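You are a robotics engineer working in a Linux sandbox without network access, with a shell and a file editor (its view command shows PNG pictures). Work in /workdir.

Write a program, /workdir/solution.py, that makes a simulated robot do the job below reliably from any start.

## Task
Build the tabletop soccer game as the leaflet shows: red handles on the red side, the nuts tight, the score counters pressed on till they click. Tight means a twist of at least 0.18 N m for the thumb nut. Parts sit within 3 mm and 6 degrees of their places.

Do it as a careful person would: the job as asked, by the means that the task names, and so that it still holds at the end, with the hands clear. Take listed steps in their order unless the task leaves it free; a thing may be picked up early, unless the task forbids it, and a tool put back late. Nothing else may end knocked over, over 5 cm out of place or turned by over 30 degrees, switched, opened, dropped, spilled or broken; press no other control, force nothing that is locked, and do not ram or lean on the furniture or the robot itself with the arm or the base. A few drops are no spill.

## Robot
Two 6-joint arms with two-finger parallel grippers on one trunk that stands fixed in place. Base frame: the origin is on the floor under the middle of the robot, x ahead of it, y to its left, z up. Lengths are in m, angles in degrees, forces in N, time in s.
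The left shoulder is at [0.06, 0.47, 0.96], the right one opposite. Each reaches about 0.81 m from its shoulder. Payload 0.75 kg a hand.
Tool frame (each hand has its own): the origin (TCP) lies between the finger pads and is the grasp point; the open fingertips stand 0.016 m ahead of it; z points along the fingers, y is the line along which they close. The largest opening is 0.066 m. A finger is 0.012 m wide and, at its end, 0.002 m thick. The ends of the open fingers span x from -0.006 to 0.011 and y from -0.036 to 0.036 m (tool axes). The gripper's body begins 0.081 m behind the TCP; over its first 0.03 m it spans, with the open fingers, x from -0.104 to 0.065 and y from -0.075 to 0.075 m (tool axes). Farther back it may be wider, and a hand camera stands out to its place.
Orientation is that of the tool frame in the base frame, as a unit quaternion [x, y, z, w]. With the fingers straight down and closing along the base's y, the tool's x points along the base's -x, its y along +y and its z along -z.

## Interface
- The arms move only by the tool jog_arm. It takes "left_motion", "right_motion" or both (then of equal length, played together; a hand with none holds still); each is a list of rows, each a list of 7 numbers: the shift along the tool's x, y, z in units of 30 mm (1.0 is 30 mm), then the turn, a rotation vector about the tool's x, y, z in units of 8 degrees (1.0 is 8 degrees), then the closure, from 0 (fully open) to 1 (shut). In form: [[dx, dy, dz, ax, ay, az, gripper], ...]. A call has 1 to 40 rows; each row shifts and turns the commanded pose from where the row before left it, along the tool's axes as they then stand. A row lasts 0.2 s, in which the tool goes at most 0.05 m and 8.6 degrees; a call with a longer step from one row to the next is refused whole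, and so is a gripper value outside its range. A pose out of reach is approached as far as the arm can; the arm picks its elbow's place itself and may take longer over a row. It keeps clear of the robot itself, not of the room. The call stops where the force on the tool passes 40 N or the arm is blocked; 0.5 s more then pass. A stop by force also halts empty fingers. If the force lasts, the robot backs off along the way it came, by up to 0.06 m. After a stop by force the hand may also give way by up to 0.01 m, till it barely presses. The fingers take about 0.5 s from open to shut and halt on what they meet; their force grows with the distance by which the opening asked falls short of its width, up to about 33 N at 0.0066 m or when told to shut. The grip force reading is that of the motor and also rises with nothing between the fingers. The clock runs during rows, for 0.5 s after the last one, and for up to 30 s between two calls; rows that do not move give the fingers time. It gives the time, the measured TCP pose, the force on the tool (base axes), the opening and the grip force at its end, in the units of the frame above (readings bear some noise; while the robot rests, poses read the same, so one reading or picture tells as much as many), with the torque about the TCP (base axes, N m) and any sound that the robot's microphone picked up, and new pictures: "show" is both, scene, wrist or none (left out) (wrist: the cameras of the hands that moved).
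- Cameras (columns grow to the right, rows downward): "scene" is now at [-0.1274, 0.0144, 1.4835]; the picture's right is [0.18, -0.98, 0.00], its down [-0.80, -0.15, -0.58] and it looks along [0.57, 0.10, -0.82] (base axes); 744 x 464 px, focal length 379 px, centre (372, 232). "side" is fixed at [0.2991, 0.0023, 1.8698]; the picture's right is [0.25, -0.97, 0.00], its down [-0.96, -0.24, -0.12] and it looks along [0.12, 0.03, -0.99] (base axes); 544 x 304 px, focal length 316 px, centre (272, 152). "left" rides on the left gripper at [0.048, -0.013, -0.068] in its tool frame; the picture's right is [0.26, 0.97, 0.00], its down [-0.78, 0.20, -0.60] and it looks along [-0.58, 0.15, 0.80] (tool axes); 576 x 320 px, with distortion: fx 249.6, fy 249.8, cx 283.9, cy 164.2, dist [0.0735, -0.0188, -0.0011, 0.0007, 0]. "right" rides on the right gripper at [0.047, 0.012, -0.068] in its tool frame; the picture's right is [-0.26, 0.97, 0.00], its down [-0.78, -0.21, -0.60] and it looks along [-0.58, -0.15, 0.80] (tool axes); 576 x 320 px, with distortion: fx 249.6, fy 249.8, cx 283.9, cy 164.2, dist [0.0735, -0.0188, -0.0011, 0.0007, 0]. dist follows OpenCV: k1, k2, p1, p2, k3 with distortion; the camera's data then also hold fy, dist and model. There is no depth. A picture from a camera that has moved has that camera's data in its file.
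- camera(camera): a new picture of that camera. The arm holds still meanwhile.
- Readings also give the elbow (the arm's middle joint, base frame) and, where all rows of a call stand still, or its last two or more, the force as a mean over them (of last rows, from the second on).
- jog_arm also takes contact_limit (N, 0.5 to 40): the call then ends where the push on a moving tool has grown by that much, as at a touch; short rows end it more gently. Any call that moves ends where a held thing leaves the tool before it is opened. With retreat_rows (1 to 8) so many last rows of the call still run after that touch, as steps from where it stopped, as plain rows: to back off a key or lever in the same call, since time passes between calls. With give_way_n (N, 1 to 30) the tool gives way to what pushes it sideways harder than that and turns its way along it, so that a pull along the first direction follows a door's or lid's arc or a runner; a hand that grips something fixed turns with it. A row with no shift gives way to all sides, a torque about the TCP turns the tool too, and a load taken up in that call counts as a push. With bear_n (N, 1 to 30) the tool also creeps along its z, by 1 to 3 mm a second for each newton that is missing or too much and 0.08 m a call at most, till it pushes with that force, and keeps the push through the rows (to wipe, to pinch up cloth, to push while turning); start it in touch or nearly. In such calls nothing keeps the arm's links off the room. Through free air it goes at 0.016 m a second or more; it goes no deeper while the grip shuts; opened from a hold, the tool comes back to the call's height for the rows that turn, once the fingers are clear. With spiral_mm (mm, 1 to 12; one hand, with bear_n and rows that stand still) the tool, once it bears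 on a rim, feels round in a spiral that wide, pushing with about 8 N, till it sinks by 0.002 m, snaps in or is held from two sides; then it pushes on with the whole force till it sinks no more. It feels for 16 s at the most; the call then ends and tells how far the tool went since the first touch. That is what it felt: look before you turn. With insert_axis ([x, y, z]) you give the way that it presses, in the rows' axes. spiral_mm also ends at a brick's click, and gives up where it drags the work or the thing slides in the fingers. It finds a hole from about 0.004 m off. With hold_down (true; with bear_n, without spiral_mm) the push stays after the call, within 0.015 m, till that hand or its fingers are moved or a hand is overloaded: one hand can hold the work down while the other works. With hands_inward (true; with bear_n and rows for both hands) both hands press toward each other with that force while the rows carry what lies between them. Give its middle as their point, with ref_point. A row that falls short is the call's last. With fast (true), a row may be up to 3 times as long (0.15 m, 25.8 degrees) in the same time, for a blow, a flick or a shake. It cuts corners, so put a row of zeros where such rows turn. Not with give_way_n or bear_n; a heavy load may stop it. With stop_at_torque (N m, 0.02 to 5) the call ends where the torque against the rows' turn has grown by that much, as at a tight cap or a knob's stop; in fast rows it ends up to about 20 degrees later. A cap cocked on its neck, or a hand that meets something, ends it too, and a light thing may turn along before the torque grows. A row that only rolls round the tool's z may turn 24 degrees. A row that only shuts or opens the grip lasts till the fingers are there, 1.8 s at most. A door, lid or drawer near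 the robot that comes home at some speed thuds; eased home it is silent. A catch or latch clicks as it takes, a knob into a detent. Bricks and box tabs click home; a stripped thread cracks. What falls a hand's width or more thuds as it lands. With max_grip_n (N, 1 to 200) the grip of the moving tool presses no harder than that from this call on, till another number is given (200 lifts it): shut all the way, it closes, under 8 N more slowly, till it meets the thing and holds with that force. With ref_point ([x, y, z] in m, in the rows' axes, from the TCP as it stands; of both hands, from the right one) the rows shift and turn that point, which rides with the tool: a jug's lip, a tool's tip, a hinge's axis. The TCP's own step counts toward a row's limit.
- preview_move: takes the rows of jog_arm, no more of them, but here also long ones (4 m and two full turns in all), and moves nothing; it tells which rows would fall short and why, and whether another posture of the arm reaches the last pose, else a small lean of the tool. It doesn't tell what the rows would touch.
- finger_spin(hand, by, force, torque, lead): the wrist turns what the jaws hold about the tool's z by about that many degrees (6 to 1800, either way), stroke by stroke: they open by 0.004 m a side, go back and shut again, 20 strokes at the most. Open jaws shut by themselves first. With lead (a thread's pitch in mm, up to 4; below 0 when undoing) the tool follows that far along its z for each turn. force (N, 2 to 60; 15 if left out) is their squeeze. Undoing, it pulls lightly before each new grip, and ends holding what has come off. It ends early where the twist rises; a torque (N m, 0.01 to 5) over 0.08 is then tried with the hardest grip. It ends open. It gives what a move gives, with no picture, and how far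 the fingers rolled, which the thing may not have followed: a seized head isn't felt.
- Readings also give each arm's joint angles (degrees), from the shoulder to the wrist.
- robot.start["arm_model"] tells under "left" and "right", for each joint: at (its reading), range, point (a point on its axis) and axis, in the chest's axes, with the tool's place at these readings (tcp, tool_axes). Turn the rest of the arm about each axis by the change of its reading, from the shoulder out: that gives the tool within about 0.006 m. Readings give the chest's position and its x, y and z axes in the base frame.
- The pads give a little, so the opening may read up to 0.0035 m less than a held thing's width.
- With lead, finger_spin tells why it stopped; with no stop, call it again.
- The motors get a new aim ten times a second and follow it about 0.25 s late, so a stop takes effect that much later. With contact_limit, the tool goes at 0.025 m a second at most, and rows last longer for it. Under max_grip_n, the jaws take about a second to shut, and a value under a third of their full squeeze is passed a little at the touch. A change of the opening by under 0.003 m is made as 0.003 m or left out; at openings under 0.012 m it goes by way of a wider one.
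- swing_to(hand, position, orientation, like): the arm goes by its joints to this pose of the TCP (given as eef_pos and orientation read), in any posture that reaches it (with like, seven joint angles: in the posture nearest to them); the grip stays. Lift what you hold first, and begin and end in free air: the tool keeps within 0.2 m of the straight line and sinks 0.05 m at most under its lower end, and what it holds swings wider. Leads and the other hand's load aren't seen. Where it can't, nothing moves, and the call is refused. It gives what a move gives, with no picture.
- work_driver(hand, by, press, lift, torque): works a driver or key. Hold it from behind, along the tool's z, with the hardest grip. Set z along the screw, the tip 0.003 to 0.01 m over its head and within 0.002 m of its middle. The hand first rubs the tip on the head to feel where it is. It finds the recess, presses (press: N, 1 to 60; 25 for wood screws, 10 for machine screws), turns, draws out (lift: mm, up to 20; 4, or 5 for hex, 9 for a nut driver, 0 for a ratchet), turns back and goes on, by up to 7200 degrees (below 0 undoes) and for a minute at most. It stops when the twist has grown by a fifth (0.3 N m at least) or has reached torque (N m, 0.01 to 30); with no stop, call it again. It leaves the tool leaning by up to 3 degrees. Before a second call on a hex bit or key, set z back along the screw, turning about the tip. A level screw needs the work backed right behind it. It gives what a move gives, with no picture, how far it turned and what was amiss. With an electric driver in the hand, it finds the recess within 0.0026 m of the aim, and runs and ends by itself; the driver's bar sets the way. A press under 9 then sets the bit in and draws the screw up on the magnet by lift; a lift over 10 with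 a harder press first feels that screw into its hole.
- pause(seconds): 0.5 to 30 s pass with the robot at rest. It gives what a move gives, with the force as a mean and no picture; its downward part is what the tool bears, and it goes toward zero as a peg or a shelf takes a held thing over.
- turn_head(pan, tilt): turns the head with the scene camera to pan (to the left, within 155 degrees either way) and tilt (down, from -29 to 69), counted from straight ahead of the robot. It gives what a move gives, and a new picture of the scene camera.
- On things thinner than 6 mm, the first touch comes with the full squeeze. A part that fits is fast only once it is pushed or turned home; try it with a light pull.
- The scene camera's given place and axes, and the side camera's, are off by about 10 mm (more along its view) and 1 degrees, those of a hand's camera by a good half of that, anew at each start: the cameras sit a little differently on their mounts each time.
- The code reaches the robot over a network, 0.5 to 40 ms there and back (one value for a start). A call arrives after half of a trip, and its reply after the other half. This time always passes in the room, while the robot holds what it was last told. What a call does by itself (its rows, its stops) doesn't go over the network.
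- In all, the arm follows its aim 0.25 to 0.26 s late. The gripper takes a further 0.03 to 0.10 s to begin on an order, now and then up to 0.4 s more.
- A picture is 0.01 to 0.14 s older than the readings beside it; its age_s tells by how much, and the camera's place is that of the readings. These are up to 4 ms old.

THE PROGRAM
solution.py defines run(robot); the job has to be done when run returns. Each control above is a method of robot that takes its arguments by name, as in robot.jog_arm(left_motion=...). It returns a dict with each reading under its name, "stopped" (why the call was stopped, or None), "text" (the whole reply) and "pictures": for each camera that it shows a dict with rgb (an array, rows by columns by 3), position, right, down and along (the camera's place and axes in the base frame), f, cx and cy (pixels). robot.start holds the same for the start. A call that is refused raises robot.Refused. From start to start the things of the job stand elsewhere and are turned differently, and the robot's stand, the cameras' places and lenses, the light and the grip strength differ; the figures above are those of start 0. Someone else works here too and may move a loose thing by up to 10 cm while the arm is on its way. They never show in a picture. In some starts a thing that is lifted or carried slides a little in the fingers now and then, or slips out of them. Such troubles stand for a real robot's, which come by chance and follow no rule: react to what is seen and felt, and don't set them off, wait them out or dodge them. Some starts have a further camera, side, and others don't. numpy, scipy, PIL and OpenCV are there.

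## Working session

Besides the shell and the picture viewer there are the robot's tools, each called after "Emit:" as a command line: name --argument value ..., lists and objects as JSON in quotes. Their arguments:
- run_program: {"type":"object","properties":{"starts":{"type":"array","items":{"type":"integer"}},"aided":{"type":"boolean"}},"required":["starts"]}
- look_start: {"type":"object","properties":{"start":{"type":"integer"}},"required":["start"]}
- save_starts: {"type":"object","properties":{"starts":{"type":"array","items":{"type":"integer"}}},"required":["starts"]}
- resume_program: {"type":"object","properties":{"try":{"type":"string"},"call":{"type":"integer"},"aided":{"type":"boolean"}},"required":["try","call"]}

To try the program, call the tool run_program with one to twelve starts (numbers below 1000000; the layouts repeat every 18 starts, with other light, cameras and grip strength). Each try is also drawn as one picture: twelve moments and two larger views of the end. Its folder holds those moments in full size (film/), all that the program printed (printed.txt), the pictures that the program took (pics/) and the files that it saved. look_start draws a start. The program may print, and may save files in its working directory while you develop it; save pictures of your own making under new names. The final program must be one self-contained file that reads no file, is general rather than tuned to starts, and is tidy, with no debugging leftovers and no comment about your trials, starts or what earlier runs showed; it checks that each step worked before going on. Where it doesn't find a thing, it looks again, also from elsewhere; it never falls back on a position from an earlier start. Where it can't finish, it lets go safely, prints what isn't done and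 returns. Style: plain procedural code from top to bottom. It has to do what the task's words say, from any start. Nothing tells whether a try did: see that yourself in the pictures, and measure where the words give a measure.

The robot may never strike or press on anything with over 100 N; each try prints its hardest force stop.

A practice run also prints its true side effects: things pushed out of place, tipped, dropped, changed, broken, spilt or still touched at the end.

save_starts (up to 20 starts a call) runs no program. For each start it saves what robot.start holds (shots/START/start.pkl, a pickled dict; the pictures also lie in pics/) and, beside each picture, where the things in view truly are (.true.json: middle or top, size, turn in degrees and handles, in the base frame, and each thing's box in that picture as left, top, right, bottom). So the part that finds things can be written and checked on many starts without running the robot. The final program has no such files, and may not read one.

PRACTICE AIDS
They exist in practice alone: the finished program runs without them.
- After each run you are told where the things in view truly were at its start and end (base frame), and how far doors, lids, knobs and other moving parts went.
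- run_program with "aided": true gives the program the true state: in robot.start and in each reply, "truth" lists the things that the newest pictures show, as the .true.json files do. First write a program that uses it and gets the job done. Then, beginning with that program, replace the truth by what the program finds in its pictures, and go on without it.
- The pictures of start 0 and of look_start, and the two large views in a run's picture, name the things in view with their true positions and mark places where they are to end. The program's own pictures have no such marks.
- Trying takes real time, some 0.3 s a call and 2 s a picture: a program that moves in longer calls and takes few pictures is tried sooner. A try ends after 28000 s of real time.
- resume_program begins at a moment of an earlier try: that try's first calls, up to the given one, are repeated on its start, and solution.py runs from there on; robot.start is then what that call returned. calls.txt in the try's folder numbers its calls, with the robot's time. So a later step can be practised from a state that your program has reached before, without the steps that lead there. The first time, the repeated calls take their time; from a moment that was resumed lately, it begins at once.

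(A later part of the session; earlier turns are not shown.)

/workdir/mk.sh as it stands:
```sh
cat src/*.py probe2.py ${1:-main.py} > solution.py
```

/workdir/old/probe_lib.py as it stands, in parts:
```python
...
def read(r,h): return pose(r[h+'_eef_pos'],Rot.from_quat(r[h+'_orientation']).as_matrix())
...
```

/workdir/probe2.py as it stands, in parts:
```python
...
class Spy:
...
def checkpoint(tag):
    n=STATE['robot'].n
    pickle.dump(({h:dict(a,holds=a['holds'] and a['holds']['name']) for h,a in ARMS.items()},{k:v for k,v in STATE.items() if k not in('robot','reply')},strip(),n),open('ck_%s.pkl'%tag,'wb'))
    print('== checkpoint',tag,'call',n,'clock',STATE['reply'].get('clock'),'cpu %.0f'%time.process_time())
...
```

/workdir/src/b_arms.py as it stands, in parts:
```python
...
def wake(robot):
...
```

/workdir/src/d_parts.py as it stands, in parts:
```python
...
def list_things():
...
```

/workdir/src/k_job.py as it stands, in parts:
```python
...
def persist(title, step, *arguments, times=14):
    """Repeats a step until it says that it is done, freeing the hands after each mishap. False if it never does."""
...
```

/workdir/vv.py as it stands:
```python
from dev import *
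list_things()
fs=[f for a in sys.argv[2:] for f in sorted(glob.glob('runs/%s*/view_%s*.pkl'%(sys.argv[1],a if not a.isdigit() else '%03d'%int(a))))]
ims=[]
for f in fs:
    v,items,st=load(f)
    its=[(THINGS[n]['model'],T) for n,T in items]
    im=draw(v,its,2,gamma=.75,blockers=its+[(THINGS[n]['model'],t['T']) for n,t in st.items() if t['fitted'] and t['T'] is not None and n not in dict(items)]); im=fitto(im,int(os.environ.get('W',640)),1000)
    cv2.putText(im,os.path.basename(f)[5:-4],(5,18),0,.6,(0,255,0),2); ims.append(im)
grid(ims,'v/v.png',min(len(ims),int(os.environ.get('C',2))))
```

```bash
cd /workdir; grep -v "^ v[0-9]*$" runs/034_start14/printed.txt | grep -v "^  in hand" | grep -v "^\['left" | cut -c1-150 | sed -n 413,640p
```

```text
  nut 1.54 across 0.5 above 6.7 lean 0 tool [-2.12  1.02 28.84]
    stroke 4.2 0.0259 [0.3, 0.1, 3.0] 0.02 [ 0.75  0.05 -2.38]
  box 1.54 [ 0.  -0.1 -0.8 -0.  -0.1 -0.1]
  nut 1.65 across 0.4 above 7.0 lean 0 tool [ 0.62 -0.43 -1.26]
    stroke 5.9 0.0258 [2.4, -1.3, 1.8] 0.09 [ 0.82 -0.23 -1.16]
  box 1.56 [ 0.4 -0.2  0.2 -0.  -0.1  0. ]
  nut 1.52 across 0.5 above 6.3 lean 0 tool [ 0.86 -0.55 -0.06]
    stroke 7.2 0.0258 [0.1, 1.2, 3.6] 0.03 [ 0.05  0.23 -1.18]
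  box 1.58 [-0.2 -0.  -0.3  0.  -0.2 -0.1]
  nut 1.5 across 0.4 above 5.7 lean 0 tool [0.69 0.05 0.31]
    stroke 5.6 0.0258 [-1.2, -0.4, 6.2] 0.03 [ 0.62  0.24 -1.47]
  box 1.57 [0.2 0.  0.1 0.  0.2 0.1]
  nut 1.46 across 0.7 above 5.3 lean 0 tool [ 1.04 -0.88 -1.11]
    stroke 6.2 0.0258 [-3.2, 3.3, 4.2] 0.1 [ 0.19  0.13 -2.11]
  box 1.56 [-0.2 -0.3  0.  -0.1  0.1 -0.1]
  nut 1.49 across 0.4 above 3.5 lean 0 tool [0.14 0.2  0.2 ]
    stroke 6.9 0.0258 [1.2, 0.0, 1.9] 0.08 [ 0.17 -0.02 -1.44]
  box 1.56 [ 0.2  0.3 -0.2  0.  -0.1  0.1]
  nut 1.53 across 0.6 above 3.5 lean 0 tool [ 1.2   0.14 -0.75]
    stroke 6.7 0.0258 [0.5, 1.1, 2.1] 0.08 [ 0.62 -0.19 -1.82]
  box 1.51 [ 0.3 -0.4  0.3 -0.1 -0.  -0. ]
  nut 1.44 across 0.5 above 2.5 lean 0 tool [ 0.67 -0.39 -0.62]
   [1465 jog_arm] stopped in row 19 (left hand): the held thing left the tool; the commanded pose is now the measured one ['stopped in row 19 (left ha
nut 2: the arm was stopped: stopped in row 19 (left hand): the held thing left the tool; the commanded pose is now the measured one
    seen nut 2 1.51 (247.1 180.3 821.2 yaw 123.0 tilt 3.0) [-9. -2.  0.]
look nut 2 1.51 (247.1 180.3 821.2 yaw 123.0 tilt 3.0)
    seen box 1.46 (337.5 61.6 741.3 yaw -85.4 tilt 0.5) [-7.  1.  2.]
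seating nut 2: across 1.3 above 0.6
  box 1.5 [ 1.2 -0.9 -1.6 -0.2  0.3  0.2]
  nut 1.58 across 0.6 above 1.1 lean 0 tool [ 1.5   2.13 30.61]
    stroke 4.5 0.0267 [-2.1, 2.6, 1.7] 0.02 [ 0.83  3.66 -3.98]
  box 1.46 [-0.   2.5 -0.1  0.  -0.  -0.8]
  nut 1.47 across 0.7 above 1.8 lean 0 tool [ 0.8   0.43 -4.48]
   [1495 jog_arm] stopped in row 10 (left hand): the held thing left the tool; the commanded pose is now the measured one ['stopped in row 10 (left ha
nut 2: the arm was stopped: stopped in row 10 (left hand): the held thing left the tool; the commanded pose is now the measured one
    seen nut 2 1.62 (263.1 169.5 819.2 yaw 172.6 tilt 2.4) [ 14. -13.  -2.]
look nut 2 1.62 (263.1 169.5 819.2 yaw 172.6 tilt 2.4)
seating nut 2: across 19.1 above 0.1
plan nut 2 left 0.0 2 0 (249.1 182.3 820.0 yaw -161.0 tilt 0.0) True
  hover 1.61 [-0.5  0.5  0.9  1.1  3.6 -0.1]
  down [ 0.7 -1.3 -1.8  0.   0.  -0. ] [1.2, -1.8, -0.2]
  shut 0.0259 [1.0, -1.3, 0.7]
   [1515 jog_arm] stopped in row 16 (left hand): the held thing left the tool; the commanded pose is now the measured one ['stopped in row 16 (left ha
nut 2: the arm was stopped: stopped in row 16 (left hand): the held thing left the tool; the commanded pose is now the measured one
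    seen nut 2 1.54 (243.8 166.8 819.9 yaw -112.6 tilt 3.0) [ -8. -12.  -9.]
look nut 2 1.54 (243.8 166.8 819.9 yaw -112.6 tilt 3.0)
seating nut 2: across 16.2 above -0.1
plan nut 2 left 0.0 3 0 (249.1 182.3 820.0 yaw -161.0 tilt 0.0) True
  hover 1.44 [-0.4 -0.2  0.5  0.9  2.1 -0. ]
  down [-1.2  0.2 -0.1  0.3  0.2  0.1] [-2.2, 2.5, -1.7]
  shut 0.0256 [-1.0, 1.9, -0.3]
   [1535 jog_arm] stopped in row 14 (left hand): the held thing left the tool; the commanded pose is now the measured one ['stopped in row 14 (left ha
nut 2: the arm was stopped: stopped in row 14 (left hand): the held thing left the tool; the commanded pose is now the measured one
    seen nut 2 1.64 (247.2 165.7 820.4 yaw 172.4 tilt 0.6) [  3. -13.  -9.]
look nut 2 1.64 (247.2 165.7 820.4 yaw 172.4 tilt 0.6)
    seen box 1.18 (342.7 48.8 742.7 yaw -83.3 tilt 1.6) [  4. -13.   3.]
seating nut 2: across 0.6 above 1.5
  box 1.49 [-0.5 -0.1  0.8  0.2  0.1  0.2]
  nut 1.67 across 0.4 above 0.8 lean 0 tool [ 1.08 -0.   32.74]
   [1557 jog_arm] stopped in row 10 (left hand): the held thing left the tool; the commanded pose is now the measured one ['stopped in row 10 (left ha
nut 2: the arm was stopped: stopped in row 10 (left hand): the held thing left the tool; the commanded pose is now the measured one
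    seen nut 2 1.55 (261.6 155.5 824.2 yaw 172.5 tilt 4.3) [ 16. -10.   3.]
look nut 2 1.55 (261.6 155.5 824.2 yaw 172.5 tilt 4.3)
seating nut 2: across 19.2 above 3.9
plan nut 2 left 0.0 4 0 (246.9 163.1 820.0 yaw -158.1 tilt 0.0) True
  hover 1.61 [ 1.4 -1.6 -2.2 -1.  -1.9  0. ]
  down [ 0.3 -1.1 -0.5 -0.1  0.1 -0.4] [0.0, -0.6, -1.3]
  shut 0.0254 [2.7, -2.0, 1.1]
nut 2: the box isn't where it was
  set down 5.3
look box 0.21 (342.2 48.7 740.0 yaw -83.1 tilt 0.0)
look box 1.04 (342.2 48.7 740.0 yaw -83.1 tilt 0.0)
    forget box (342.2 48.7 740.0 yaw -83.1 tilt 0.0)
    seen box 1.39 (453.0 -4.7 740.2 yaw -108.9 tilt 0.7) [ 4. -0.  0.]
look box 1.39 (453.0 -4.7 740.2 yaw -108.9 tilt 0.7)
    seen nut 2 1.69 (414.9 139.7 821.2 yaw 126.8 tilt 2.9) [2. 1. 1.]
look nut 2 1.56 (415.8 140.3 820.5 yaw 126.8 tilt 1.3)
seating nut 2: across 0.4 above 0.3
  box 1.29 [-0.  -0.4 -0.3 -0.   0.  -0. ]
  nut 1.57 across 0.5 above 0.7 lean 0 tool [-0.26 -1.13 29.44]
  tighten 0.01 [0.3] 0.0254
look nut 2 1.55 (415.3 139.7 821.2 yaw 126.8 tilt 0.8)
seating nut 2: across 1.1 above 1.9
== checkpoint nut_2 call 1625 clock 3127.6 cpu 385
    seen nut 3 1.45 (615.9 -344.9 747.3 yaw 13.3 tilt 23.3) [  1. -43.   5.]
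look nut 3 1.45 (615.9 -344.9 747.3 yaw 13.3 tilt 23.3)
seating nut 3: across 437.5 above -72.7
plan nut 3 right 5.2 7 30 (366.6 -4.2 820.0 yaw 176.1 tilt 0.0) False
  hover 1.49 [ 1.8 -2.2 -4.1 -1.9  0.4  0.9]
  down [-0.7 -0.3 -0.5 -0.2  0.3 -0.1] [0.5, -0.3, 0.0]
  shut 0.0258 [-0.2, -0.7, -0.4]
  set down 3.2
look nut 3 1.61 (367.3 -4.0 819.5 yaw 176.1 tilt 1.1)
seating nut 3: across 220.5 above -3.0
plan nut 3 left 1.7 14 15 (568.6 89.7 820.0 yaw -33.4 tilt 0.0) True
  hover 1.45 [ 1.1 -0.2  2.  -0.2  0.5 -0. ]
  down [ 0.9 -1.4  6.2 -0.6 -0.2  0.1] [-4.1, 6.1, -0.8]
nut 3: the fingers don't get down beside it
look nut 3 1.48 (368.2 -4.4 821.1 yaw 26.1 tilt 2.6)
seating nut 3: across 221.7 above 1.6
plan nut 3 left 1.8 13 15 (569.5 87.9 820.0 yaw -33.8 tilt 0.0) True
  hover 1.5 [-0.5  0.3  0.8  2.7  0.1 -0.1]
  down [ 0.6 -2.   1.5 -0.5 -0.2 -0.1] [-1.1, 1.3, -1.6]
  shut 0.0258 [1.4, -3.5, -0.1]
    feel 3.1/6 drift [ 1.6 -1.2]
  try [0. 0.] landed [2.4 0.  9.7] under rim -0.7 [1.3 1.7 0.2]
    feel 0.1/6 1.4/8 drift [-0.4  0.3]
  try [0. 0.] landed [-0.6 -0.2  6.6] under rim 2.4 [ 0.4  0.2 -0.2]
look nut 3 1.64 (568.2 89.7 825.6 yaw -33.8 tilt 2.4)
seating nut 3: across 1.0 above 6.1
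  box 1.52 [ 1.4 -0.7 -0.1  0.1  0.1  0.1]
  nut 1.66 across 0.5 above 7.0 lean 14 tool [-0.43  1.   30.61]
   [1724 jog_arm] stopped in row 17 (left hand): the held thing left the tool; the commanded pose is now the measured one ['stopped in row 17 (left ha
nut 3: the arm was stopped: stopped in row 17 (left hand): the held thing left the tool; the commanded pose is now the measured one
look nut 3 1.65 (573.2 86.8 826.1 yaw -33.8 tilt 2.3)
seating nut 3: across 0.5 above 6.8
plan nut 3 left 2.9 18 20 (573.3 86.1 820.0 yaw 115.4 tilt 0.0) True
  hover 1.69 [ 0.6  0.3  0.1 -0.4 -0.3  0. ]
  down [ 0.4  0.7 -0.5  0.  -0.2  0.2] [3.8, -2.9, -0.7]
  shut 0.0256 [3.4, -1.8, 0.0]
    feel 3.4/-6 2.8/-5 3.9/-3 drift [ 1.  -0.4]
  try [0. 0.] landed [-0.1  0.2  8.3] under rim 0.7 [ 0.3  0.2 -0.8]
    feel 2.0/0 3.0/-1 drift [0.  0.2]
  try [ 0.   -0.25] landed [-0.2  0.1  7.7] under rim 1.3 [ 0.1  0.5 -0.6]
    feel 3.5/-6 4.7/-4 drift [ 0.7 -0.5]
  try [ 0.5 -0.5] landed [-0.9  0.4 12.2] under rim -3.2 [-0.  -0.6 -0.2]
    feel 1.2/-5 2.1/-3 3.4/-2 drift [ 1.6 -0.3]
  try [ 0.5 -0.5] landed [-0.4  0.4 11.6] under rim -2.6 [-0.3 -0.6  0.7]
    feel 4.1/-5 drift [ 0.  -0.1]
  try [ 0.75 -0.5 ] landed [-0.1 -0.1  9.3] under rim -0.3 [ 0.5 -0.2 -0.7]
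    feel 4.2/-7 drift [-0.2  0.1]
  try [ 0.75 -0.75] landed [-0.2  0.1 11. ] under rim -2.0 [ 0.3  0.  -1.1]
    feel 3.5/-3 4.4/-4 drift [-0.1  0.2]
  try [ 1.  -0.5] landed [-0.8 -0.7  9.1] under rim -0.1 [ 0.3  0.  -0.6]
    feel 4.1/-4 drift [ 0.2 -0.4]
  try [ 1.  -0.5] landed [-0.6  0.2 12.2] under rim -3.2 [-0.2 -0.4 -0.4]
    feel 4.4/-4 drift [ 0.5 -0.5]
  try [ 1.  -0.5] landed [-0.6  0.3 13.1] under rim -4.1 [-0.2 -0.2  0.2]
    feel 1.0/-4 1.9/-4 2.8/-2 3.8/-3 drift [0.7 1.3]
  try [ 1.  -0.5] landed [-0.1  0.1 11.1] under rim -2.1 [ 0.1 -0.3 -0. ]
    feel 3.5/-3 4.2/-3 drift [-0.1 -0.2]
  try [ 1.25 -0.25] landed [-0.1 -0.2 11.5] under rim -2.5 [ 0.8 -0.6  0.3]
    feel 3.7/5 drift [-0.2  0.4]
  try [ 1.25 -0.25] landed [-0.5 -0.7  9.2] under rim -0.2 [-0.   0.2 -0.7]
    feel 2.8/-2 2.8/-2 2.1/1 3.4/4 drift [0.6 1.2]
  try [ 1.25 -0.25] landed [-0.6 -0.6  9.1] under rim -0.1 [ 0.7 -0.2  0.4]
    feel 3.5/-4 3.9/-2 drift [0.  0.5]
  try [1.25 0.  ] landed [0.4 0.5 9.5] under rim -0.5 [ 0.2 -0.2  0.3]
    feel 4.2/-2 drift [ 1.4 -1.7]
  try [ 1.25 -0.5 ] landed [-0.3  0.3 11.9] under rim -2.9 [-1.  -0.5  0.6]
    feel 1.8/-3 2.8/-3 3.6/-1 drift [0.7 0.5]
  try [ 1.25 -0.75] landed [ 1.1 -1.4  9.7] under rim -0.7 [-0.1 -0.3  0.2]
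    feel 2.1/-2 1.7/-2 2.9/-1 3.7/6 drift [2.  0.4]
  try [1.5  0.25] landed [ 0.3  0.2 10.6] under rim -1.6 [-0.5 -0.4  0. ]
    feel 3.7/-3 4.3/-2 drift [ 0.9 -0.9]
  try [1.5  0.25] landed [-0.3 -0.3 10.5] under rim -1.5 [-0.  -0.3 -0.5]
    feel 3.5/-2 4.1/-2 drift [ 0.7 -0.4]
  try [1.5  0.25] landed [-0.  -0.1 10.3] under rim -1.3 [-0.3 -0.2 -0.3]
    feel 2.9/-3 3.6/-2 4.2/2 drift [1.5 0.2]
  try [1.5  0.25] landed [ 0.1  0.1 10.4] under rim -1.4 [-0.3 -0.4 -0. ]
nut 3: it doesn't go in
  set down 10.7
    seen nut 3 1.6 (390.1 90.4 826.5 yaw 105.5 tilt 0.8) [ 4. -1.  7.]
look nut 3 1.6 (390.1 90.4 826.5 yaw 105.5 tilt 0.8)
seating nut 3: across 174.9 above 10.4
plan nut 3 left 0.8 9 10 (561.0 119.4 820.0 yaw -29.5 tilt 0.0) True
  hover 1.55 [ 0.7 -0.6 -0.2 -0.4  0.8  0. ]
  down [ 1.   1.3  0.5  0.1 -0.   0.5] [-1.6, 2.0, -1.2]
  shut 0.0259 [-2.0, 3.6, 0.3]
nut 3: the box isn't where it was
  set down 9.8
look box 0.18 (451.3 18.6 740.0 yaw -104.5 tilt 0.0)
    seen nut 3 1.72 (393.3 94.0 822.4 yaw 97.6 tilt 1.0) [7. 3. 2.]
look box 0.29 (451.3 18.6 740.0 yaw -104.5 tilt 0.0)
    forget box (451.3 18.6 740.0 yaw -104.5 tilt 0.0)
    seen box 1.48 (317.0 -35.8 740.4 yaw -87.4 tilt 0.1) [1. 0. 0.]
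look box 1.48 (317.0 -35.8 740.4 yaw -87.4 tilt 0.1)
look nut 3 1.63 (391.9 92.4 823.9 yaw 97.6 tilt 1.1)
seating nut 3: across 0.5 above 3.8
  box 1.29 [-0.2 -0.8  0.2  0.  -0.1  0.2]
  nut 1.6 across 1.0 above 4.4 lean 0 tool [-2.43 -2.99 29.46]
   [2012 jog_arm] stopped in row 6 (left hand): the held thing left the tool; the commanded pose is now the measured one ['stopped in row 6 (left hand
nut 3: the arm was stopped: stopped in row 6 (left hand): the held thing left the tool; the commanded pose is now the measured one
   [2014 jog_arm] stopped in row 1 (left hand): the held thing left the tool; the commanded pose is now the measured one ['stopped in row 1 (left hand
nut 3: the arm was stopped: stopped in row 1 (left hand): the held thing left the tool; the commanded pose is now the measured one
look nut 3 1.67 (395.5 92.1 825.8 yaw 97.5 tilt 3.3)
seating nut 3: across 4.8 above 5.3
plan nut 3 left 0.0 3 0 (391.5 92.2 820.0 yaw -162.2 tilt 0.0) True
  hover 1.59 [ 0.4 -0.7 -0.1 -0.  -1.3 -0. ]
  down [-2.5 -0.  -0.9  0.3  0.2 -0.3] [-1.5, 1.9, -1.1]
  shut 0.0258 [-3.1, 4.3, 0.6]
nut 3: the box isn't where it was
  set down 11.3
    seen box 1.06 (319.6 -72.0 739.6 yaw -90.8 tilt 3.5) [  5. -37.  -0.]
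look box 1.06 (319.6 -72.0 739.6 yaw -90.8 tilt 3.5)
    seen board 1.01 (427.1 -255.9 739.6 yaw 92.1 tilt 0.3) [-17.  -3.   1.]
    seen nut 3 1.65 (400.0 51.2 824.6 yaw 127.4 tilt 1.7) [6. 3. 5.]
look nut 3 1.65 (400.0 51.2 824.6 yaw 127.4 tilt 1.7)
seating nut 3: across 7.2 above 3.0
plan nut 3 left 0.0 2 0 (402.2 51.9 820.0 yaw -165.8 tilt 0.0) True
  hover 1.63 [-0.2 -0.6  2.5 -1.1 -1.   0. ]
  down [-0.9 -0.5 -1.1  0.   0.6  0.1] [1.4, -0.1, -0.5]
  shut 0.0253 [0.7, 1.1, 0.7]
    feel -1.1/-1 -0.9/-0 drift [-0.   1.9]
  try [0. 0.] landed [-1.7 -2.5  4.8] under rim 4.2 [-0.3 -1.  -1.8]
look nut 3 1.56 (395.3 53.1 827.0 yaw -167.7 tilt 0.5)
seating nut 3: across 1.7 above 8.5
plan nut 3 left 0.0 0 0 (393.5 50.5 820.0 yaw -165.5 tilt 0.0) True
  hover 1.66 [ 1.  -0.4  0.2  0.1 -2.   0. ]
  down [-2.9 -1.4 -1.5  0.2  0.3 -0.2] [-2.5, 3.5, -2.2]
  shut 0.0254 [2.4, -1.2, 1.2]
    feel -0.7/-0 -1.3/-0 -1.0/8 0.2/7 drift [2.1 0.9]
  try [0. 0.] landed [-1.7 -2.4  5.2] under rim 3.8 [ 0.1 -0.7 -0.2]
look nut 3 1.6 (395.5 48.6 826.3 yaw -166.0 tilt 0.9)
seating nut 3: across 1.0 above 9.7
plan nut 3 left 0.0 1 0 (393.5 45.0 820.0 yaw -164.9 tilt 0.0) True
  hover 1.62 [ 0.3  0.3  1.4  1.7  0.1 -0. ]
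  down [ 0.8  1.5 -1.1  0.2  0.1  0.2] [3.0, -4.3, 0.0]
  shut 0.0259 [5.4, -7.7, 1.5]
    feel 1.9/1 0.3/-1 0.6/0 1.5/0 drift [1.2 0.5]
  try [0. 0.] landed [-2.7 -3.6  7.4] under rim 1.6 [ 0.4 -1.4  0.2]
look nut 3 1.51 (395.9 52.9 826.9 yaw -164.6 tilt 1.5)
seating nut 3: across 1.8 above 10.0
plan nut 3 left 0.0 2 0 (394.7 48.9 820.0 yaw -164.4 tilt 0.0) True
  hover 1.61 [ 1.  -0.3 -0.5 -1.1 -1.5  0. ]
  down [-0.5 -1.4  1.5 -0.3 -0.   0.1] [3.2, -3.9, 0.3]
  shut 0.0259 [2.6, -1.1, 0.3]
nut 3: the box isn't where it was
```

```bash
cd /workdir; cat > m_x.py <<'E'
def run(robot):
    print('wall', time.strftime('%H:%M:%S'), os.getpid(), os.uname()[1], os.cpu_count())
    robot = Spy(robot)
    wake(robot)
    list_things()
    if persist("bearings", get_bearings, times=4):
        checkpoint("cal")
        persist("parts", take_stock, times=3)
        checkpoint("stock")
        persist("box", bring_box, times=6)
        checkpoint("box")
    import resource
    print('wall', time.strftime('%H:%M:%S'), resource.getrusage(0).ru_maxrss)
E
sh mk.sh m_x.py
```

```text
(no output)
```

Emit:
run_program --starts '[0,9,2,6]'

```text
start 0: the program ran to its end; ended at 612 s after 213 calls; force stops 0; side effects: none; picture: runs/035_start0/film.png
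truly, at the start (base frame, m): soccer game box middle [0.532, 0.03, 0.784], turned 1.0 degrees; red keeper rod middle [0.502, 0.374, 0.787], turned -88.0 degrees; blue striker rod middle [0.499, 0.48, 0.787], turned -88.0 degrees; red striker rod middle [0.503, 0.318, 0.787], turned -88.0 degrees; blue keeper rod middle [0.501, 0.425, 0.787], turned -88.0 degrees; red goal middle [0.631, -0.212, 0.783], turned 84.0 degrees; top rail middle [0.532, -0.301, 0.762], turned 1.0 degrees; blue goal middle [0.525, -0.227, 0.783], turned -89.0 degrees; top rail middle [0.533, -0.355, 0.762], turned 1.0 degrees; red score counter middle [0.359, -0.136, 0.753], turned -179.0 degrees; thumb nut middle [0.704, -0.211, 0.751], turned -79.0 degrees; thumb nut middle [0.605, -0.149, 0.755], turned -89.0 degrees; blue score counter middle [0.411, -0.125, 0.756], turned 127.0 degrees; thumb nut middle [0.545, -0.15, 0.755], turned -89.0 degrees; thumb nut middle [0.478, -0.13, 0.755], turned 53.0 degrees; soccer parts board middle [0.532, -0.253, 0.748], turned -89.0 degrees
truly, at the end (base frame, m): soccer game box middle [0.473, 0.08, 0.784], turned 74.0 degrees; red keeper rod middle [0.502, 0.374, 0.787], turned -88.0 degrees; blue striker rod middle [0.499, 0.48, 0.787], turned -88.0 degrees; red striker rod middle [0.503, 0.318, 0.787], turned -88.0 degrees; blue keeper rod middle [0.501, 0.425, 0.787], turned -88.0 degrees; red goal middle [0.631, -0.212, 0.783], turned 84.0 degrees; top rail middle [0.532, -0.301, 0.762], turned 1.0 degrees; blue goal middle [0.525, -0.227, 0.783], turned -89.0 degrees; top rail middle [0.533, -0.355, 0.762], turned 1.0 degrees; red score counter middle [0.359, -0.136, 0.753], turned -179.0 degrees; thumb nut middle [0.704, -0.211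, 0.751], turned -79.0 degrees; thumb nut middle [0.605, -0.149, 0.755], turned -89.0 degrees; blue score counter middle [0.411, -0.124, 0.756], turned 111.0 degrees; thumb nut middle [0.545, -0.15, 0.755], turned -89.0 degrees; thumb nut middle [0.478, -0.13, 0.755], turned 53.0 degrees; rod rack middle [0.505, 0.399, 0.772], turned -88.0 degrees
eper rod 1.15 (527.6 371.9 795.3 yaw -88.8 tilt 0.5)
    seen rack 1.54 (509.9 399.5 739.0 yaw -88.5 tilt 0.4) [ 3. -0. -1.]
 v2
    seen blue keeper rod 1.22 (526.5 427.2 795.1 yaw -89.2 tilt 10.8) [-2. -4. -2.]
look blue keeper rod 1.22 (526.5 427.2 795.1 yaw -89.2 tilt 10.8)
    seen red striker rod 1.25 (273.3 273.1 751.4 yaw 120.5 tilt 79.0) [-211.  -52.  -38.]
 v3
    seen blue striker rod 1.15 (525.3 480.5 795.8 yaw -88.7 tilt 0.9) [-3. -5. -1.]
look blue striker rod 1.15 (525.3 480.5 795.8 yaw -88.7 tilt 0.9)
 v4
    seen rail 1 1.33 (550.0 -356.0 748.9 yaw 0.3 tilt 1.9) [3. 7. 3.]
look rail 1 1.33 (550.0 -356.0 748.9 yaw 0.3 tilt 1.9)
    seen rail 2 1.44 (537.1 -301.0 756.6 yaw 0.7 tilt 3.0) [-4.  5.  8.]
    seen nut 2 1.57 (550.4 -148.5 747.3 yaw -52.5 tilt 1.7) [3. 2. 0.]
    seen nut 3 1.61 (610.0 -149.0 748.9 yaw 157.6 tilt 0.4) [4. 1. 1.]
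 v5
    seen nut 1 1.49 (480.9 -130.5 763.6 yaw 158.5 tilt 166.3) [2. 2. 1.]
look nut 1 1.49 (480.9 -130.5 763.6 yaw 158.5 tilt 166.3)
    seen box 1.69 (535.9 28.9 740.4 yaw 0.3 tilt 0.2) [ 0. -0.  0.]
    seen blue counter 1.33 (427.8 -122.0 755.5 yaw -56.8 tilt 93.3) [-2.  1. -0.]
 v6
look nut 4 1.16 (390.3 -58.1 753.5 yaw -94.7 tilt 85.6)
 v7
look nut 4 1.3 (390.3 -58.1 753.5 yaw -94.7 tilt 85.6)
 v8
    forget nut 4 (390.3 -58.1 753.5 yaw -94.7 tilt 85.6)
    seen red counter 1.33 (351.5 -128.0 750.4 yaw -3.2 tilt 80.3) [ 0. -0.  3.]
look red counter 1.33 (351.5 -128.0 750.4 yaw -3.2 tilt 80.3)
 v9
look nut 4 1.08 (390.3 -58.3 753.6 yaw -95.5 tilt 83.7)
 v10
look nut 4 0.89 (390.3 -58.3 753.6 yaw -95.5 tilt 83.7)
 v11
    forget nut 4 (390.3 -58.3 753.6 yaw -95.5 tilt 83.7)
 v12
 v13
 v14
 v15
 v16
 v17
    seen nut 4 1.51 (700.7 -212.4 750.7 yaw 30.1 tilt 40.8) 
 v18
look nut 4 1.63 (700.7 -211.6 749.7 yaw 30.8 tilt 42.7)
 v19
== checkpoint stock call 105 clock 419.5 cpu 143
look box 1.48 (535.9 29.2 740.0 yaw 0.4 tilt 0.2)
 v20
drag to (478.0 80.0 740.0 yaw 74.0 tilt 0.0) 22 reach 0.616
  stud left 1.56 [0.26 0.24 0.02]
  stud right 1.55 [-0.22 -0.02  0.09]
    seen box 1.56 (540.5 81.8 740.3 yaw 50.8 tilt 0.5) [ 1. -1.  0.]
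look box 1.56 (540.5 81.8 740.3 yaw 50.8 tilt 0.5)
 v21
drag to (478.0 80.0 740.0 yaw 74.0 tilt 0.0) 31 reach 0.616
  stud left 1.54 [ 0.92  0.53 -0.98]
  stud right 1.79 [0.48 0.42 0.53]
    seen box 1.47 (476.9 79.6 740.0 yaw 73.8 tilt 0.6) [-1. -0.  0.]
look box 1.47 (476.9 79.6 740.0 yaw 73.8 tilt 0.6)
 v22
== checkpoint box call 213 clock 611.7 cpu 167
wall 11:50:50 401140

start 9: the program ran to its end; ended at 389 s after 128 calls; force stops 0; side effects: none; picture: runs/035_start9/film.png
truly, at the start (base frame, m): soccer game box middle [0.515, 0.13, 0.784], turned -96.0 degrees; red keeper rod middle [0.559, 0.434, 0.787], turned -81.0 degrees; blue striker rod middle [0.543, 0.539, 0.787], turned -81.0 degrees; red striker rod middle [0.567, 0.379, 0.787], turned -81.0 degrees; blue keeper rod middle [0.551, 0.485, 0.787], turned -81.0 degrees; red goal middle [0.66, -0.176, 0.783], turned 83.0 degrees; top rail middle [0.535, -0.248, 0.762], turned 0.0 degrees; blue goal middle [0.529, -0.174, 0.783], turned -90.0 degrees; top rail middle [0.553, -0.338, 0.757], turned 15.0 degrees; red score counter middle [0.364, -0.113, 0.754], turned 169.0 degrees; thumb nut middle [0.658, -0.076, 0.755], turned 40.0 degrees; thumb nut middle [0.61, -0.097, 0.755], turned -90.0 degrees; blue score counter middle [0.432, -0.146, 0.756], turned 43.0 degrees; thumb nut middle [0.55, -0.097, 0.755], turned -90.0 degrees; thumb nut middle [0.494, -0.086, 0.755], turned 5.0 degrees; soccer parts board middle [0.535, -0.2, 0.748], turned -90.0 degrees
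truly, at the end (base frame, m): soccer game box middle [0.419, 0.137, 0.784], turned -91.0 degrees; red keeper rod middle [0.559, 0.434, 0.787], turned -81.0 degrees; blue striker rod middle [0.543, 0.539, 0.787], turned -81.0 degrees; red striker rod middle [0.567, 0.379, 0.787], turned -81.0 degrees; blue keeper rod middle [0.551, 0.485, 0.787], turned -81.0 degrees; red goal middle [0.66, -0.176, 0.783], turned 83.0 degrees; top rail middle [0.535, -0.248, 0.762], turned 0.0 degrees; blue goal middle [0.529, -0.174, 0.783], turned -90.0 degrees; top rail middle [0.553, -0.338, 0.757], turned 15.0 degrees; red score counter middle [0.364, -0.113, 0.754], turned 169.0 degrees; thumb nut middle [0.658, -0.076, 0.755], turned 40.0 degrees; thumb nut middle [0.61, -0.097, 0.755], turned -90.0 degrees; blue score counter middle [0.432, -0.146, 0.756], turned 43.0 degrees; thumb nut middle [0.55, -0.097, 0.755], turned -90.0 degrees; thumb nut middle [0.494, -0.086, 0.755], turned 5.0 degrees; rod rack middle [0.558, 0.46, 0.772], turned -81.0 degrees
wall 11:39:58 6103 vm 2
== checkpoint cal call 42 clock 143.7 cpu 51
    seen red goal 1.57 (657.5 -152.8 749.0 yaw -97.3 tilt 0.5) [-0.  2.  1.]
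look red goal 1.57 (657.5 -152.8 749.0 yaw -97.3 tilt 0.5)
 v1
    seen blue goal 1.6 (523.3 -151.6 749.8 yaw -90.2 tilt 1.2) [3. 1. 3.]
look blue goal 1.6 (523.3 -151.6 749.8 yaw -90.2 tilt 1.2)
    seen board 1.47 (529.9 -196.4 740.0 yaw -90.0 tilt 0.1) [ 4.  0. -0.]
    seen rail 2 1.44 (532.1 -244.6 756.4 yaw 179.8 tilt 1.2) [-4.  3.  8.]
    seen nut 2 1.63 (649.7 -74.4 752.0 yaw -157.4 tilt 2.0) [ 0. -2.  4.]
    seen nut 3 1.71 (603.4 -93.4 749.5 yaw 127.5 tilt 2.0) [2. 0. 1.]
 v2
    seen red keeper rod 1.26 (570.4 439.4 794.9 yaw -81.2 tilt 1.1) [-2. -1. -3.]
look red keeper rod 1.26 (570.4 439.4 794.9 yaw -81.2 tilt 1.1)
    seen box 1.5 (505.7 133.4 739.0 yaw -95.9 tilt 0.5) [-1.  0. -1.]
    seen rack 1.51 (549.7 464.3 738.0 yaw -81.1 tilt 0.5) [-2.  1. -2.]
    seen red striker rod 1.01 (578.7 386.0 796.7 yaw -81.5 tilt 3.4) [-1.  0. -2.]
 v3
    seen blue keeper rod 1.24 (562.0 494.1 795.7 yaw -81.4 tilt 10.7) [-3. -3. -1.]
look blue keeper rod 1.24 (562.0 494.1 795.7 yaw -81.4 tilt 10.7)
 v4
    seen blue striker rod 1.16 (553.2 547.1 795.1 yaw -81.2 tilt 1.0) [-3. -0. -2.]
look blue striker rod 1.16 (553.2 547.1 795.1 yaw -81.2 tilt 1.0)
 v5
    seen rail 1 1.63 (549.1 -334.2 754.2 yaw -165.3 tilt 5.0) [-4.  7. 16.]
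look rail 1 1.63 (549.1 -334.2 754.2 yaw -165.3 tilt 5.0)
 v6
    seen nut 1 1.63 (487.4 -82.8 749.9 yaw -172.5 tilt 2.7) [ 4. -0.  2.]
look nut 1 1.63 (487.4 -82.8 749.9 yaw -172.5 tilt 2.7)
    seen blue counter 1.25 (436.1 -132.7 756.6 yaw 132.0 tilt 90.1) [ 1. -0.  1.]
    seen nut 4 1.66 (543.7 -93.9 749.0 yaw -172.7 tilt 2.3) [2. 0. 2.]
 v7
    seen red counter 1.23 (346.7 -116.6 751.1 yaw 6.2 tilt 81.2) [ 4.  1. -4.]
look red counter 1.23 (346.7 -116.6 751.1 yaw 6.2 tilt 81.2)
 v8
== checkpoint stock call 68 clock 284.6 cpu 105
look box 1.44 (507.5 132.9 739.9 yaw -96.0 tilt 0.6)
 v9
drag to (411.0 140.0 740.0 yaw -90.0 tilt 0.0) 31 reach 0.627
  stud left 1.73 [-0.06  1.62 -0.9 ]
  stud right 1.52 [0.7  0.63 0.57]
    seen box 1.44 (411.9 140.4 740.1 yaw -91.1 tilt 0.4) [1. 1. 0.]
look box 1.44 (411.9 140.4 740.1 yaw -91.1 tilt 0.4)
 v10
== checkpoint box call 128 clock 389.4 cpu 117
wall 11:47:27 308100

start 2: the program ran to its end; ended at 415 s after 137 calls; force stops 0; side effects: none; picture: runs/035_start2/film.png
truly, at the start (base frame, m): soccer game box middle [0.459, 0.1, 0.784], turned -169.0 degrees; red keeper rod middle [0.507, 0.398, 0.787], turned -78.0 degrees; blue striker rod middle [0.398, 0.567, 0.748], turned 86.0 degrees; red striker rod middle [0.518, 0.344, 0.787], turned -78.0 degrees; blue keeper rod middle [0.496, 0.449, 0.787], turned -78.0 degrees; red goal middle [0.646, -0.217, 0.783], turned -179.0 degrees; top rail middle [0.625, -0.295, 0.757], turned 173.0 degrees; blue goal middle [0.557, -0.154, 0.783], turned 176.0 degrees; top rail middle [0.496, -0.38, 0.757], turned 12.0 degrees; red score counter middle [0.406, -0.156, 0.756], turned 83.0 degrees; thumb nut middle [0.641, -0.123, 0.755], turned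 -101.0 degrees; thumb nut middle [0.372, -0.216, 0.755], turned -134.0 degrees; blue score counter middle [0.386, -0.262, 0.756], turned -45.0 degrees; thumb nut middle [0.366, -0.31, 0.755], turned -101.0 degrees; thumb nut middle [0.328, -0.112, 0.751], turned 6.0 degrees; rod rack middle [0.505, 0.424, 0.772], turned -78.0 degrees
truly, at the end (base frame, m): soccer game box middle [0.417, 0.074, 0.784], turned -108.0 degrees; red keeper rod middle [0.507, 0.398, 0.787], turned -78.0 degrees; blue striker rod middle [0.398, 0.567, 0.748], turned 86.0 degrees; red striker rod middle [0.518, 0.344, 0.787], turned -78.0 degrees; blue keeper rod middle [0.496, 0.449, 0.787], turned -78.0 degrees; red goal middle [0.646, -0.217, 0.783], turned -179.0 degrees; top rail middle [0.625, -0.295, 0.757], turned 173.0 degrees; blue goal middle [0.557, -0.154, 0.783], turned 176.0 degrees; top rail middle [0.496, -0.38, 0.757], turned 12.0 degrees; red score counter middle [0.406, -0.156, 0.756], turned 83.0 degrees; thumb nut middle [0.641, -0.123, 0.755], turned -101.0 degrees; thumb nut middle [0.372, -0.216, 0.755], turned -134.0 degrees; blue score counter middle [0.386, -0.262, 0.756], turned -45.0 degrees; thumb nut middle [0.366, -0.31, 0.755], turned -101.0 degrees; thumb nut middle [0.328, -0.112, 0.751], turned 6.0 degrees; soccer parts board middle [0.485, -0.25, 0.748], turned -90.0 degrees
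ll 11:39:59 6120 vm 2
== checkpoint cal call 40 clock 137.6 cpu 49
    seen red goal 1.46 (621.1 -218.7 750.0 yaw -0.0 tilt 0.1) [-6.  3. 11.]
look red goal 1.46 (621.1 -218.7 750.0 yaw -0.0 tilt 0.1)
    seen rail 2 1.67 (614.6 -297.7 750.0 yaw -6.9 tilt 6.0) 
 v1
look blue goal 1.03 (543.1 -159.3 748.1 yaw 20.7 tilt 102.1)
    seen board 1.42 (478.5 -250.6 739.9 yaw -90.6 tilt 0.0) [ 1. -1. -0.]
 v2
    seen blue goal 1.58 (531.6 -154.1 749.7 yaw -4.9 tilt 0.1) [-31.   9.  26.]
look blue goal 1.58 (531.6 -154.1 749.7 yaw -4.9 tilt 0.1)
    seen red counter 1.4 (395.0 -142.5 753.7 yaw 130.0 tilt 92.5) [ 0. -0. -5.]
 v3
    seen red keeper rod 1.28 (524.0 398.4 797.0 yaw -78.3 tilt 11.0) [-5. -4.  1.]
look red keeper rod 1.28 (524.0 398.4 797.0 yaw -78.3 tilt 11.0)
    seen box 1.53 (453.2 99.8 740.4 yaw -170.1 tilt 0.0) [-1.  1.  0.]
    seen rack 1.47 (502.7 421.0 738.5 yaw -78.1 tilt 0.2) [-3. -2. -2.]
 v4
    seen blue keeper rod 1.23 (512.2 452.9 797.5 yaw -78.2 tilt 8.2) [ 0. -3. -1.]
look blue keeper rod 1.23 (512.2 452.9 797.5 yaw -78.2 tilt 8.2)
    seen red striker rod 1.19 (534.1 346.9 798.9 yaw -77.6 tilt 0.6) [-5. -2.  1.]
 v5
    seen blue striker rod 1.29 (373.0 571.5 746.1 yaw 93.2 tilt 86.6) [-2. -0. -3.]
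look blue striker rod 1.29 (373.0 571.5 746.1 yaw 93.2 tilt 86.6)
 v6
    seen rail 1 1.49 (489.7 -380.1 753.4 yaw 11.1 tilt 5.3) [-3.  6. 13.]
look rail 1 1.49 (489.7 -380.1 753.4 yaw 11.1 tilt 5.3)
 v7
    seen nut 1 1.75 (359.1 -311.2 748.4 yaw 127.5 tilt 3.7) [ 2. -0.  1.]
look nut 1 1.75 (359.1 -311.2 748.4 yaw 127.5 tilt 3.7)
 v8
    seen nut 2 1.68 (366.3 -217.2 748.0 yaw 53.5 tilt 4.5) [ 3. -1.  1.]
look nut 2 1.68 (366.3 -217.2 748.0 yaw 53.5 tilt 4.5)
    seen blue counter 1.43 (385.3 -275.5 756.4 yaw -9.6 tilt 90.3) [ 0.  0. -1.]
 v9
    seen nut 3 1.7 (323.6 -115.1 748.3 yaw 68.5 tilt 34.7) [2. 0. 7.]
look nut 3 1.7 (323.6 -115.1 748.3 yaw 68.5 tilt 34.7)
 v10
    seen nut 4 1.65 (636.0 -124.8 748.3 yaw -112.5 tilt 2.3) [ 3.  1. -1.]
look nut 4 1.65 (636.0 -124.8 748.3 yaw -112.5 tilt 2.3)
 v11
== checkpoint stock call 75 clock 300.2 cpu 107
look box 1.67 (454.6 98.7 739.3 yaw -169.8 tilt 0.1)
 v12
drag to (410.0 80.0 740.0 yaw -106.0 tilt 0.0) 31 reach 0.566
  stud left 1.63 [ 0.15 -0.75  0.19]
  stud right 1.64 [-0.14  0.48  0.04]
    seen box 1.59 (411.8 73.1 740.0 yaw -108.5 tilt 0.1) [ 2. -7.  0.]
look box 1.59 (411.8 73.1 740.0 yaw -108.5 tilt 0.1)
 v13
== checkpoint box call 137 clock 414.5 cpu 120
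wall 11:47:53 346092

start 6: the program ran to its end; ended at 404 s after 131 calls; force stops 0; side effects: none; picture: runs/035_start6/film.png
truly, at the start (base frame, m): soccer game box middle [0.474, 0.193, 0.784], turned -85.0 degrees; red keeper rod middle [0.516, 0.497, 0.787], turned -85.0 degrees; blue striker rod middle [0.507, 0.603, 0.787], turned -85.0 degrees; red striker rod middle [0.521, 0.442, 0.787], turned -85.0 degrees; blue keeper rod middle [0.512, 0.548, 0.787], turned -85.0 degrees; red goal middle [0.602, -0.115, 0.783], turned 124.0 degrees; top rail middle [0.485, -0.198, 0.762], turned 0.0 degrees; blue goal middle [0.411, -0.136, 0.783], turned -97.0 degrees; top rail middle [0.513, -0.297, 0.75], turned 3.0 degrees; red score counter middle [0.338, -0.062, 0.756], turned 177.0 degrees; thumb nut middle [0.63, -0.024, 0.755], turned 171.0 degrees; thumb nut middle [0.658, -0.194, 0.751], turned 57.0 degrees; blue score counter middle [0.317, -0.126, 0.755], turned 161.0 degrees; thumb nut middle [0.5, -0.047, 0.755], turned -90.0 degrees; thumb nut middle [0.443, -0.072, 0.755], turned 56.0 degrees; soccer parts board middle [0.485, -0.15, 0.748], turned -90.0 degrees
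truly, at the end (base frame, m): soccer game box middle [0.373, 0.207, 0.784], turned -90.0 degrees; red keeper rod middle [0.516, 0.497, 0.787], turned -85.0 degrees; blue striker rod middle [0.507, 0.603, 0.787], turned -85.0 degrees; red striker rod middle [0.521, 0.442, 0.787], turned -85.0 degrees; blue keeper rod middle [0.512, 0.548, 0.787], turned -85.0 degrees; red goal middle [0.602, -0.115, 0.783], turned 124.0 degrees; top rail middle [0.485, -0.198, 0.762], turned 0.0 degrees; blue goal middle [0.411, -0.136, 0.783], turned -97.0 degrees; top rail middle [0.513, -0.297, 0.75], turned 3.0 degrees; red score counter middle [0.338, -0.062, 0.756], turned 177.0 degrees; thumb nut middle [0.63, -0.024, 0.755], turned 171.0 degrees; thumb nut middle [0.658, -0.194, 0.751], turned 57.0 degrees; blue score counter middle [0.317, -0.126, 0.755], turned 161.0 degrees; thumb nut middle [0.5, -0.047, 0.755], turned -90.0 degrees; thumb nut middle [0.443, -0.072, 0.755], turned 56.0 degrees; soccer parts board middle [0.485, -0.15, 0.748], turned -90.0 degrees
wall 11:39:59 6127 vm 2
== checkpoint cal call 41 clock 133.6 cpu 51
    seen red goal 1.66 (592.9 -93.7 751.4 yaw -56.2 tilt 0.3) [1. 3. 2.]
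look red goal 1.66 (592.9 -93.7 751.4 yaw -56.2 tilt 0.3)
    seen nut 4 1.45 (656.8 -189.7 744.9 yaw -73.0 tilt 41.9) [3. 1. 3.]
 v1
    seen blue goal 1.55 (409.4 -150.5 751.0 yaw 83.5 tilt 0.7) [-4.  5.  3.]
look blue goal 1.55 (409.4 -150.5 751.0 yaw 83.5 tilt 0.7)
    seen board 1.53 (484.6 -147.7 740.0 yaw 89.9 tilt 0.0) [-3.  0.  0.]
    seen blue counter 1.33 (322.2 -134.8 758.0 yaw -21.2 tilt 99.5) [-7.  5.  3.]
 v2
    seen red keeper rod 1.27 (534.1 498.9 797.6 yaw -84.9 tilt 13.8) [-0. -0. -1.]
look red keeper rod 1.27 (534.1 498.9 797.6 yaw -84.9 tilt 13.8)
    seen rack 1.47 (515.1 525.3 740.5 yaw -85.0 tilt 0.3) [-2.  1.  0.]
    seen red striker rod 1.08 (539.0 445.4 797.8 yaw -85.0 tilt 0.7) [-0. -3. -1.]
 v3
    seen blue keeper rod 1.23 (529.0 554.0 797.9 yaw -85.3 tilt 10.5) [-1. -5.  1.]
look blue keeper rod 1.23 (529.0 554.0 797.9 yaw -85.3 tilt 10.5)
 v4
    seen blue striker rod 1.15 (523.6 607.2 799.6 yaw -84.8 tilt 1.5) [-3. -4.  2.]
look blue striker rod 1.15 (523.6 607.2 799.6 yaw -84.8 tilt 1.5)
    seen box 1.35 (472.7 192.9 742.8 yaw -84.1 tilt 1.0) [-2. -2.  3.]
 v5
    seen rail 1 1.38 (516.1 -298.8 757.3 yaw -177.0 tilt 88.2) [ 1.  6. 10.]
look rail 1 1.38 (516.1 -298.8 757.3 yaw -177.0 tilt 88.2)
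 v6
    seen rail 2 1.34 (495.2 -197.0 752.4 yaw 179.8 tilt 7.4) [3. 2. 3.]
look rail 2 1.34 (495.2 -197.0 752.4 yaw 179.8 tilt 7.4)
 v7
    seen nut 1 1.41 (630.6 -19.2 751.3 yaw 82.5 tilt 1.5) [2. 2. 2.]
look nut 1 1.41 (630.6 -19.2 751.3 yaw 82.5 tilt 1.5)
    seen nut 3 1.65 (500.1 -41.9 750.4 yaw 157.5 tilt 2.4) [1. 3. 3.]
 v8
    seen nut 2 1.56 (448.3 -68.9 746.5 yaw -142.3 tilt 7.3) [ 5.  1. -1.]
look nut 2 1.56 (448.3 -68.9 746.5 yaw -142.3 tilt 7.3)
 v9
    seen red counter 1.3 (328.3 -66.5 756.7 yaw -173.0 tilt 90.5) [ 3.  0. -5.]
look red counter 1.3 (328.3 -66.5 756.7 yaw -173.0 tilt 90.5)
 v10
== checkpoint stock call 73 clock 292.6 cpu 106
look box 1.51 (474.0 195.8 739.9 yaw -84.5 tilt 0.4)
 v11
drag to (373.0 210.0 740.0 yaw -90.0 tilt 0.0) 31 reach 0.551
  stud left 1.72 [-0.15 -0.55  0.71]
  stud right 1.04 [0.2  1.43 1.24]
    seen box 1.52 (372.9 209.1 739.8 yaw -90.3 tilt 0.3) [-0. -1. -0.]
look box 1.52 (372.9 209.1 739.8 yaw -90.3 tilt 0.3)
 v12
== checkpoint box call 131 clock 404.0 cpu 119
wall 11:47:39 304712
```

```bash
cd /workdir; free -m | head -2
W=620 python vv.py 035_start0 3; cp v/v.png v/a.png; W=620 python vv.py 034 95 97 99; python - <<'E'
import cv2,numpy as np
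a=cv2.imread('/workdir/v/a.png');b=cv2.imread('/workdir/v/v.png')
b[-a.shape[0]:,-a.shape[1]:]=a;cv2.imwrite('/workdir/v/v.png',b)
E
```

```text
               total        used        free      shared  buff/cache   available
Mem:            3984         297        3755          13         111        3687
```

View /workdir/v/v.png

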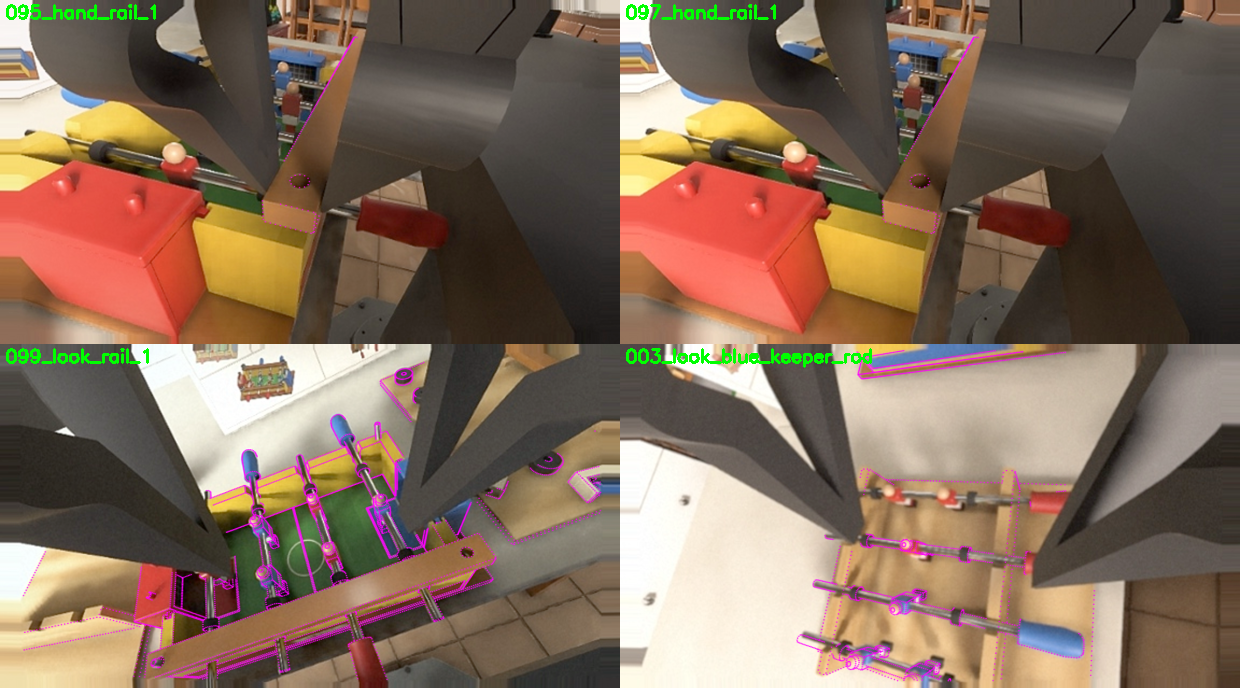

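```bash
cd /workdir; ls runs/034_start14 | grep -v "^view\|^ck_"; ls runs/034_start14/film | head -20; tail -3 runs/034_start14/calls.txt; grep -n "tighten\|twist" runs/028_start14/printed.txt | head; python - <<'E'
import json,glob
f=sorted(glob.glob('/workdir/shots/14/pics/*true.json'))[0]
print(open(f).read()[:700])
E
```

```text
calls.txt
film
film.png
pics
printed.txt
solution.py
00_0s.png
01_89s.png
02_212s.png
03_437s.png
04_850s.png
05_1161s.png
06_1434s.png
07_1912s.png
08_2612s.png
09_3082s.png
10_3599s.png
11_4134s.png
2176 4129.9 s swing_to
2177 4131.3 s jog_arm
2178 4134.3 s jog_arm
186:== checkpoint tighten call 570 clock 1097.4 cpu 149
187:  tighten [0.06, 0.04, 0.04, 0.02, 0.03, 0.02, 0.07, 0.02, 0.04, 0.03, 0.04, 0.02]
190:== checkpoint tighten call 593 clock 1126.8 cpu 149
191:  tighten [0.01, 0.01, 0.04, 0.03, 0.08, 0.02, 0.01, 0.0, 0.07, 0.0, 0.07, 0.07]
194:== checkpoint tighten call 617 clock 1157.3 cpu 150
195:  tighten [0.05, 0.02, 0.06, 0.05, 0.03, 0.07, 0.04, 0.07, 0.05, 0.05, 0.02, 0.04]
198:== checkpoint tighten call 641 clock 1188.4 cpu 150
199:  tighten [0.19, 0.24, 0.25, 0.25, 0.29, 0.28, 0.34]
{"time_s": 0.0, "things": [{"name": "soccer game box", "centre": [0.445, 0.08, 0.784], "size": [0.334, 0.174, 0.089], "yaw": -90.0, "tilt": 0, "foot_top_z": [0.74, 0.829], "box": [115, 17, 363, 201]}, {"name": "red keeper rod", "centre": [0.413, 0.375, 0.787], "size": [0.021, 0.265, 0.062], "yaw": -99.0, "tilt": 11, "foot_top_z": [0.755, 0.82], "box": [413, 57, 525, 171]}, {"name": "blue striker rod", "centre": [0.43, 0.48, 0.787], "size": [0.021, 0.265, 0.062], "yaw": -99.0, "tilt": 0, "foot_top_z": [0.756, 0.818], "box": [448, 91, 589, 204]}, {"name": "red striker rod", "centre": [0.404, 0.32, 0.787], "size": [0.021, 0.265, 0.062], "yaw": -99.0, "tilt":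 0, "foot_top_z": [0.756, 0.818], "bo
```

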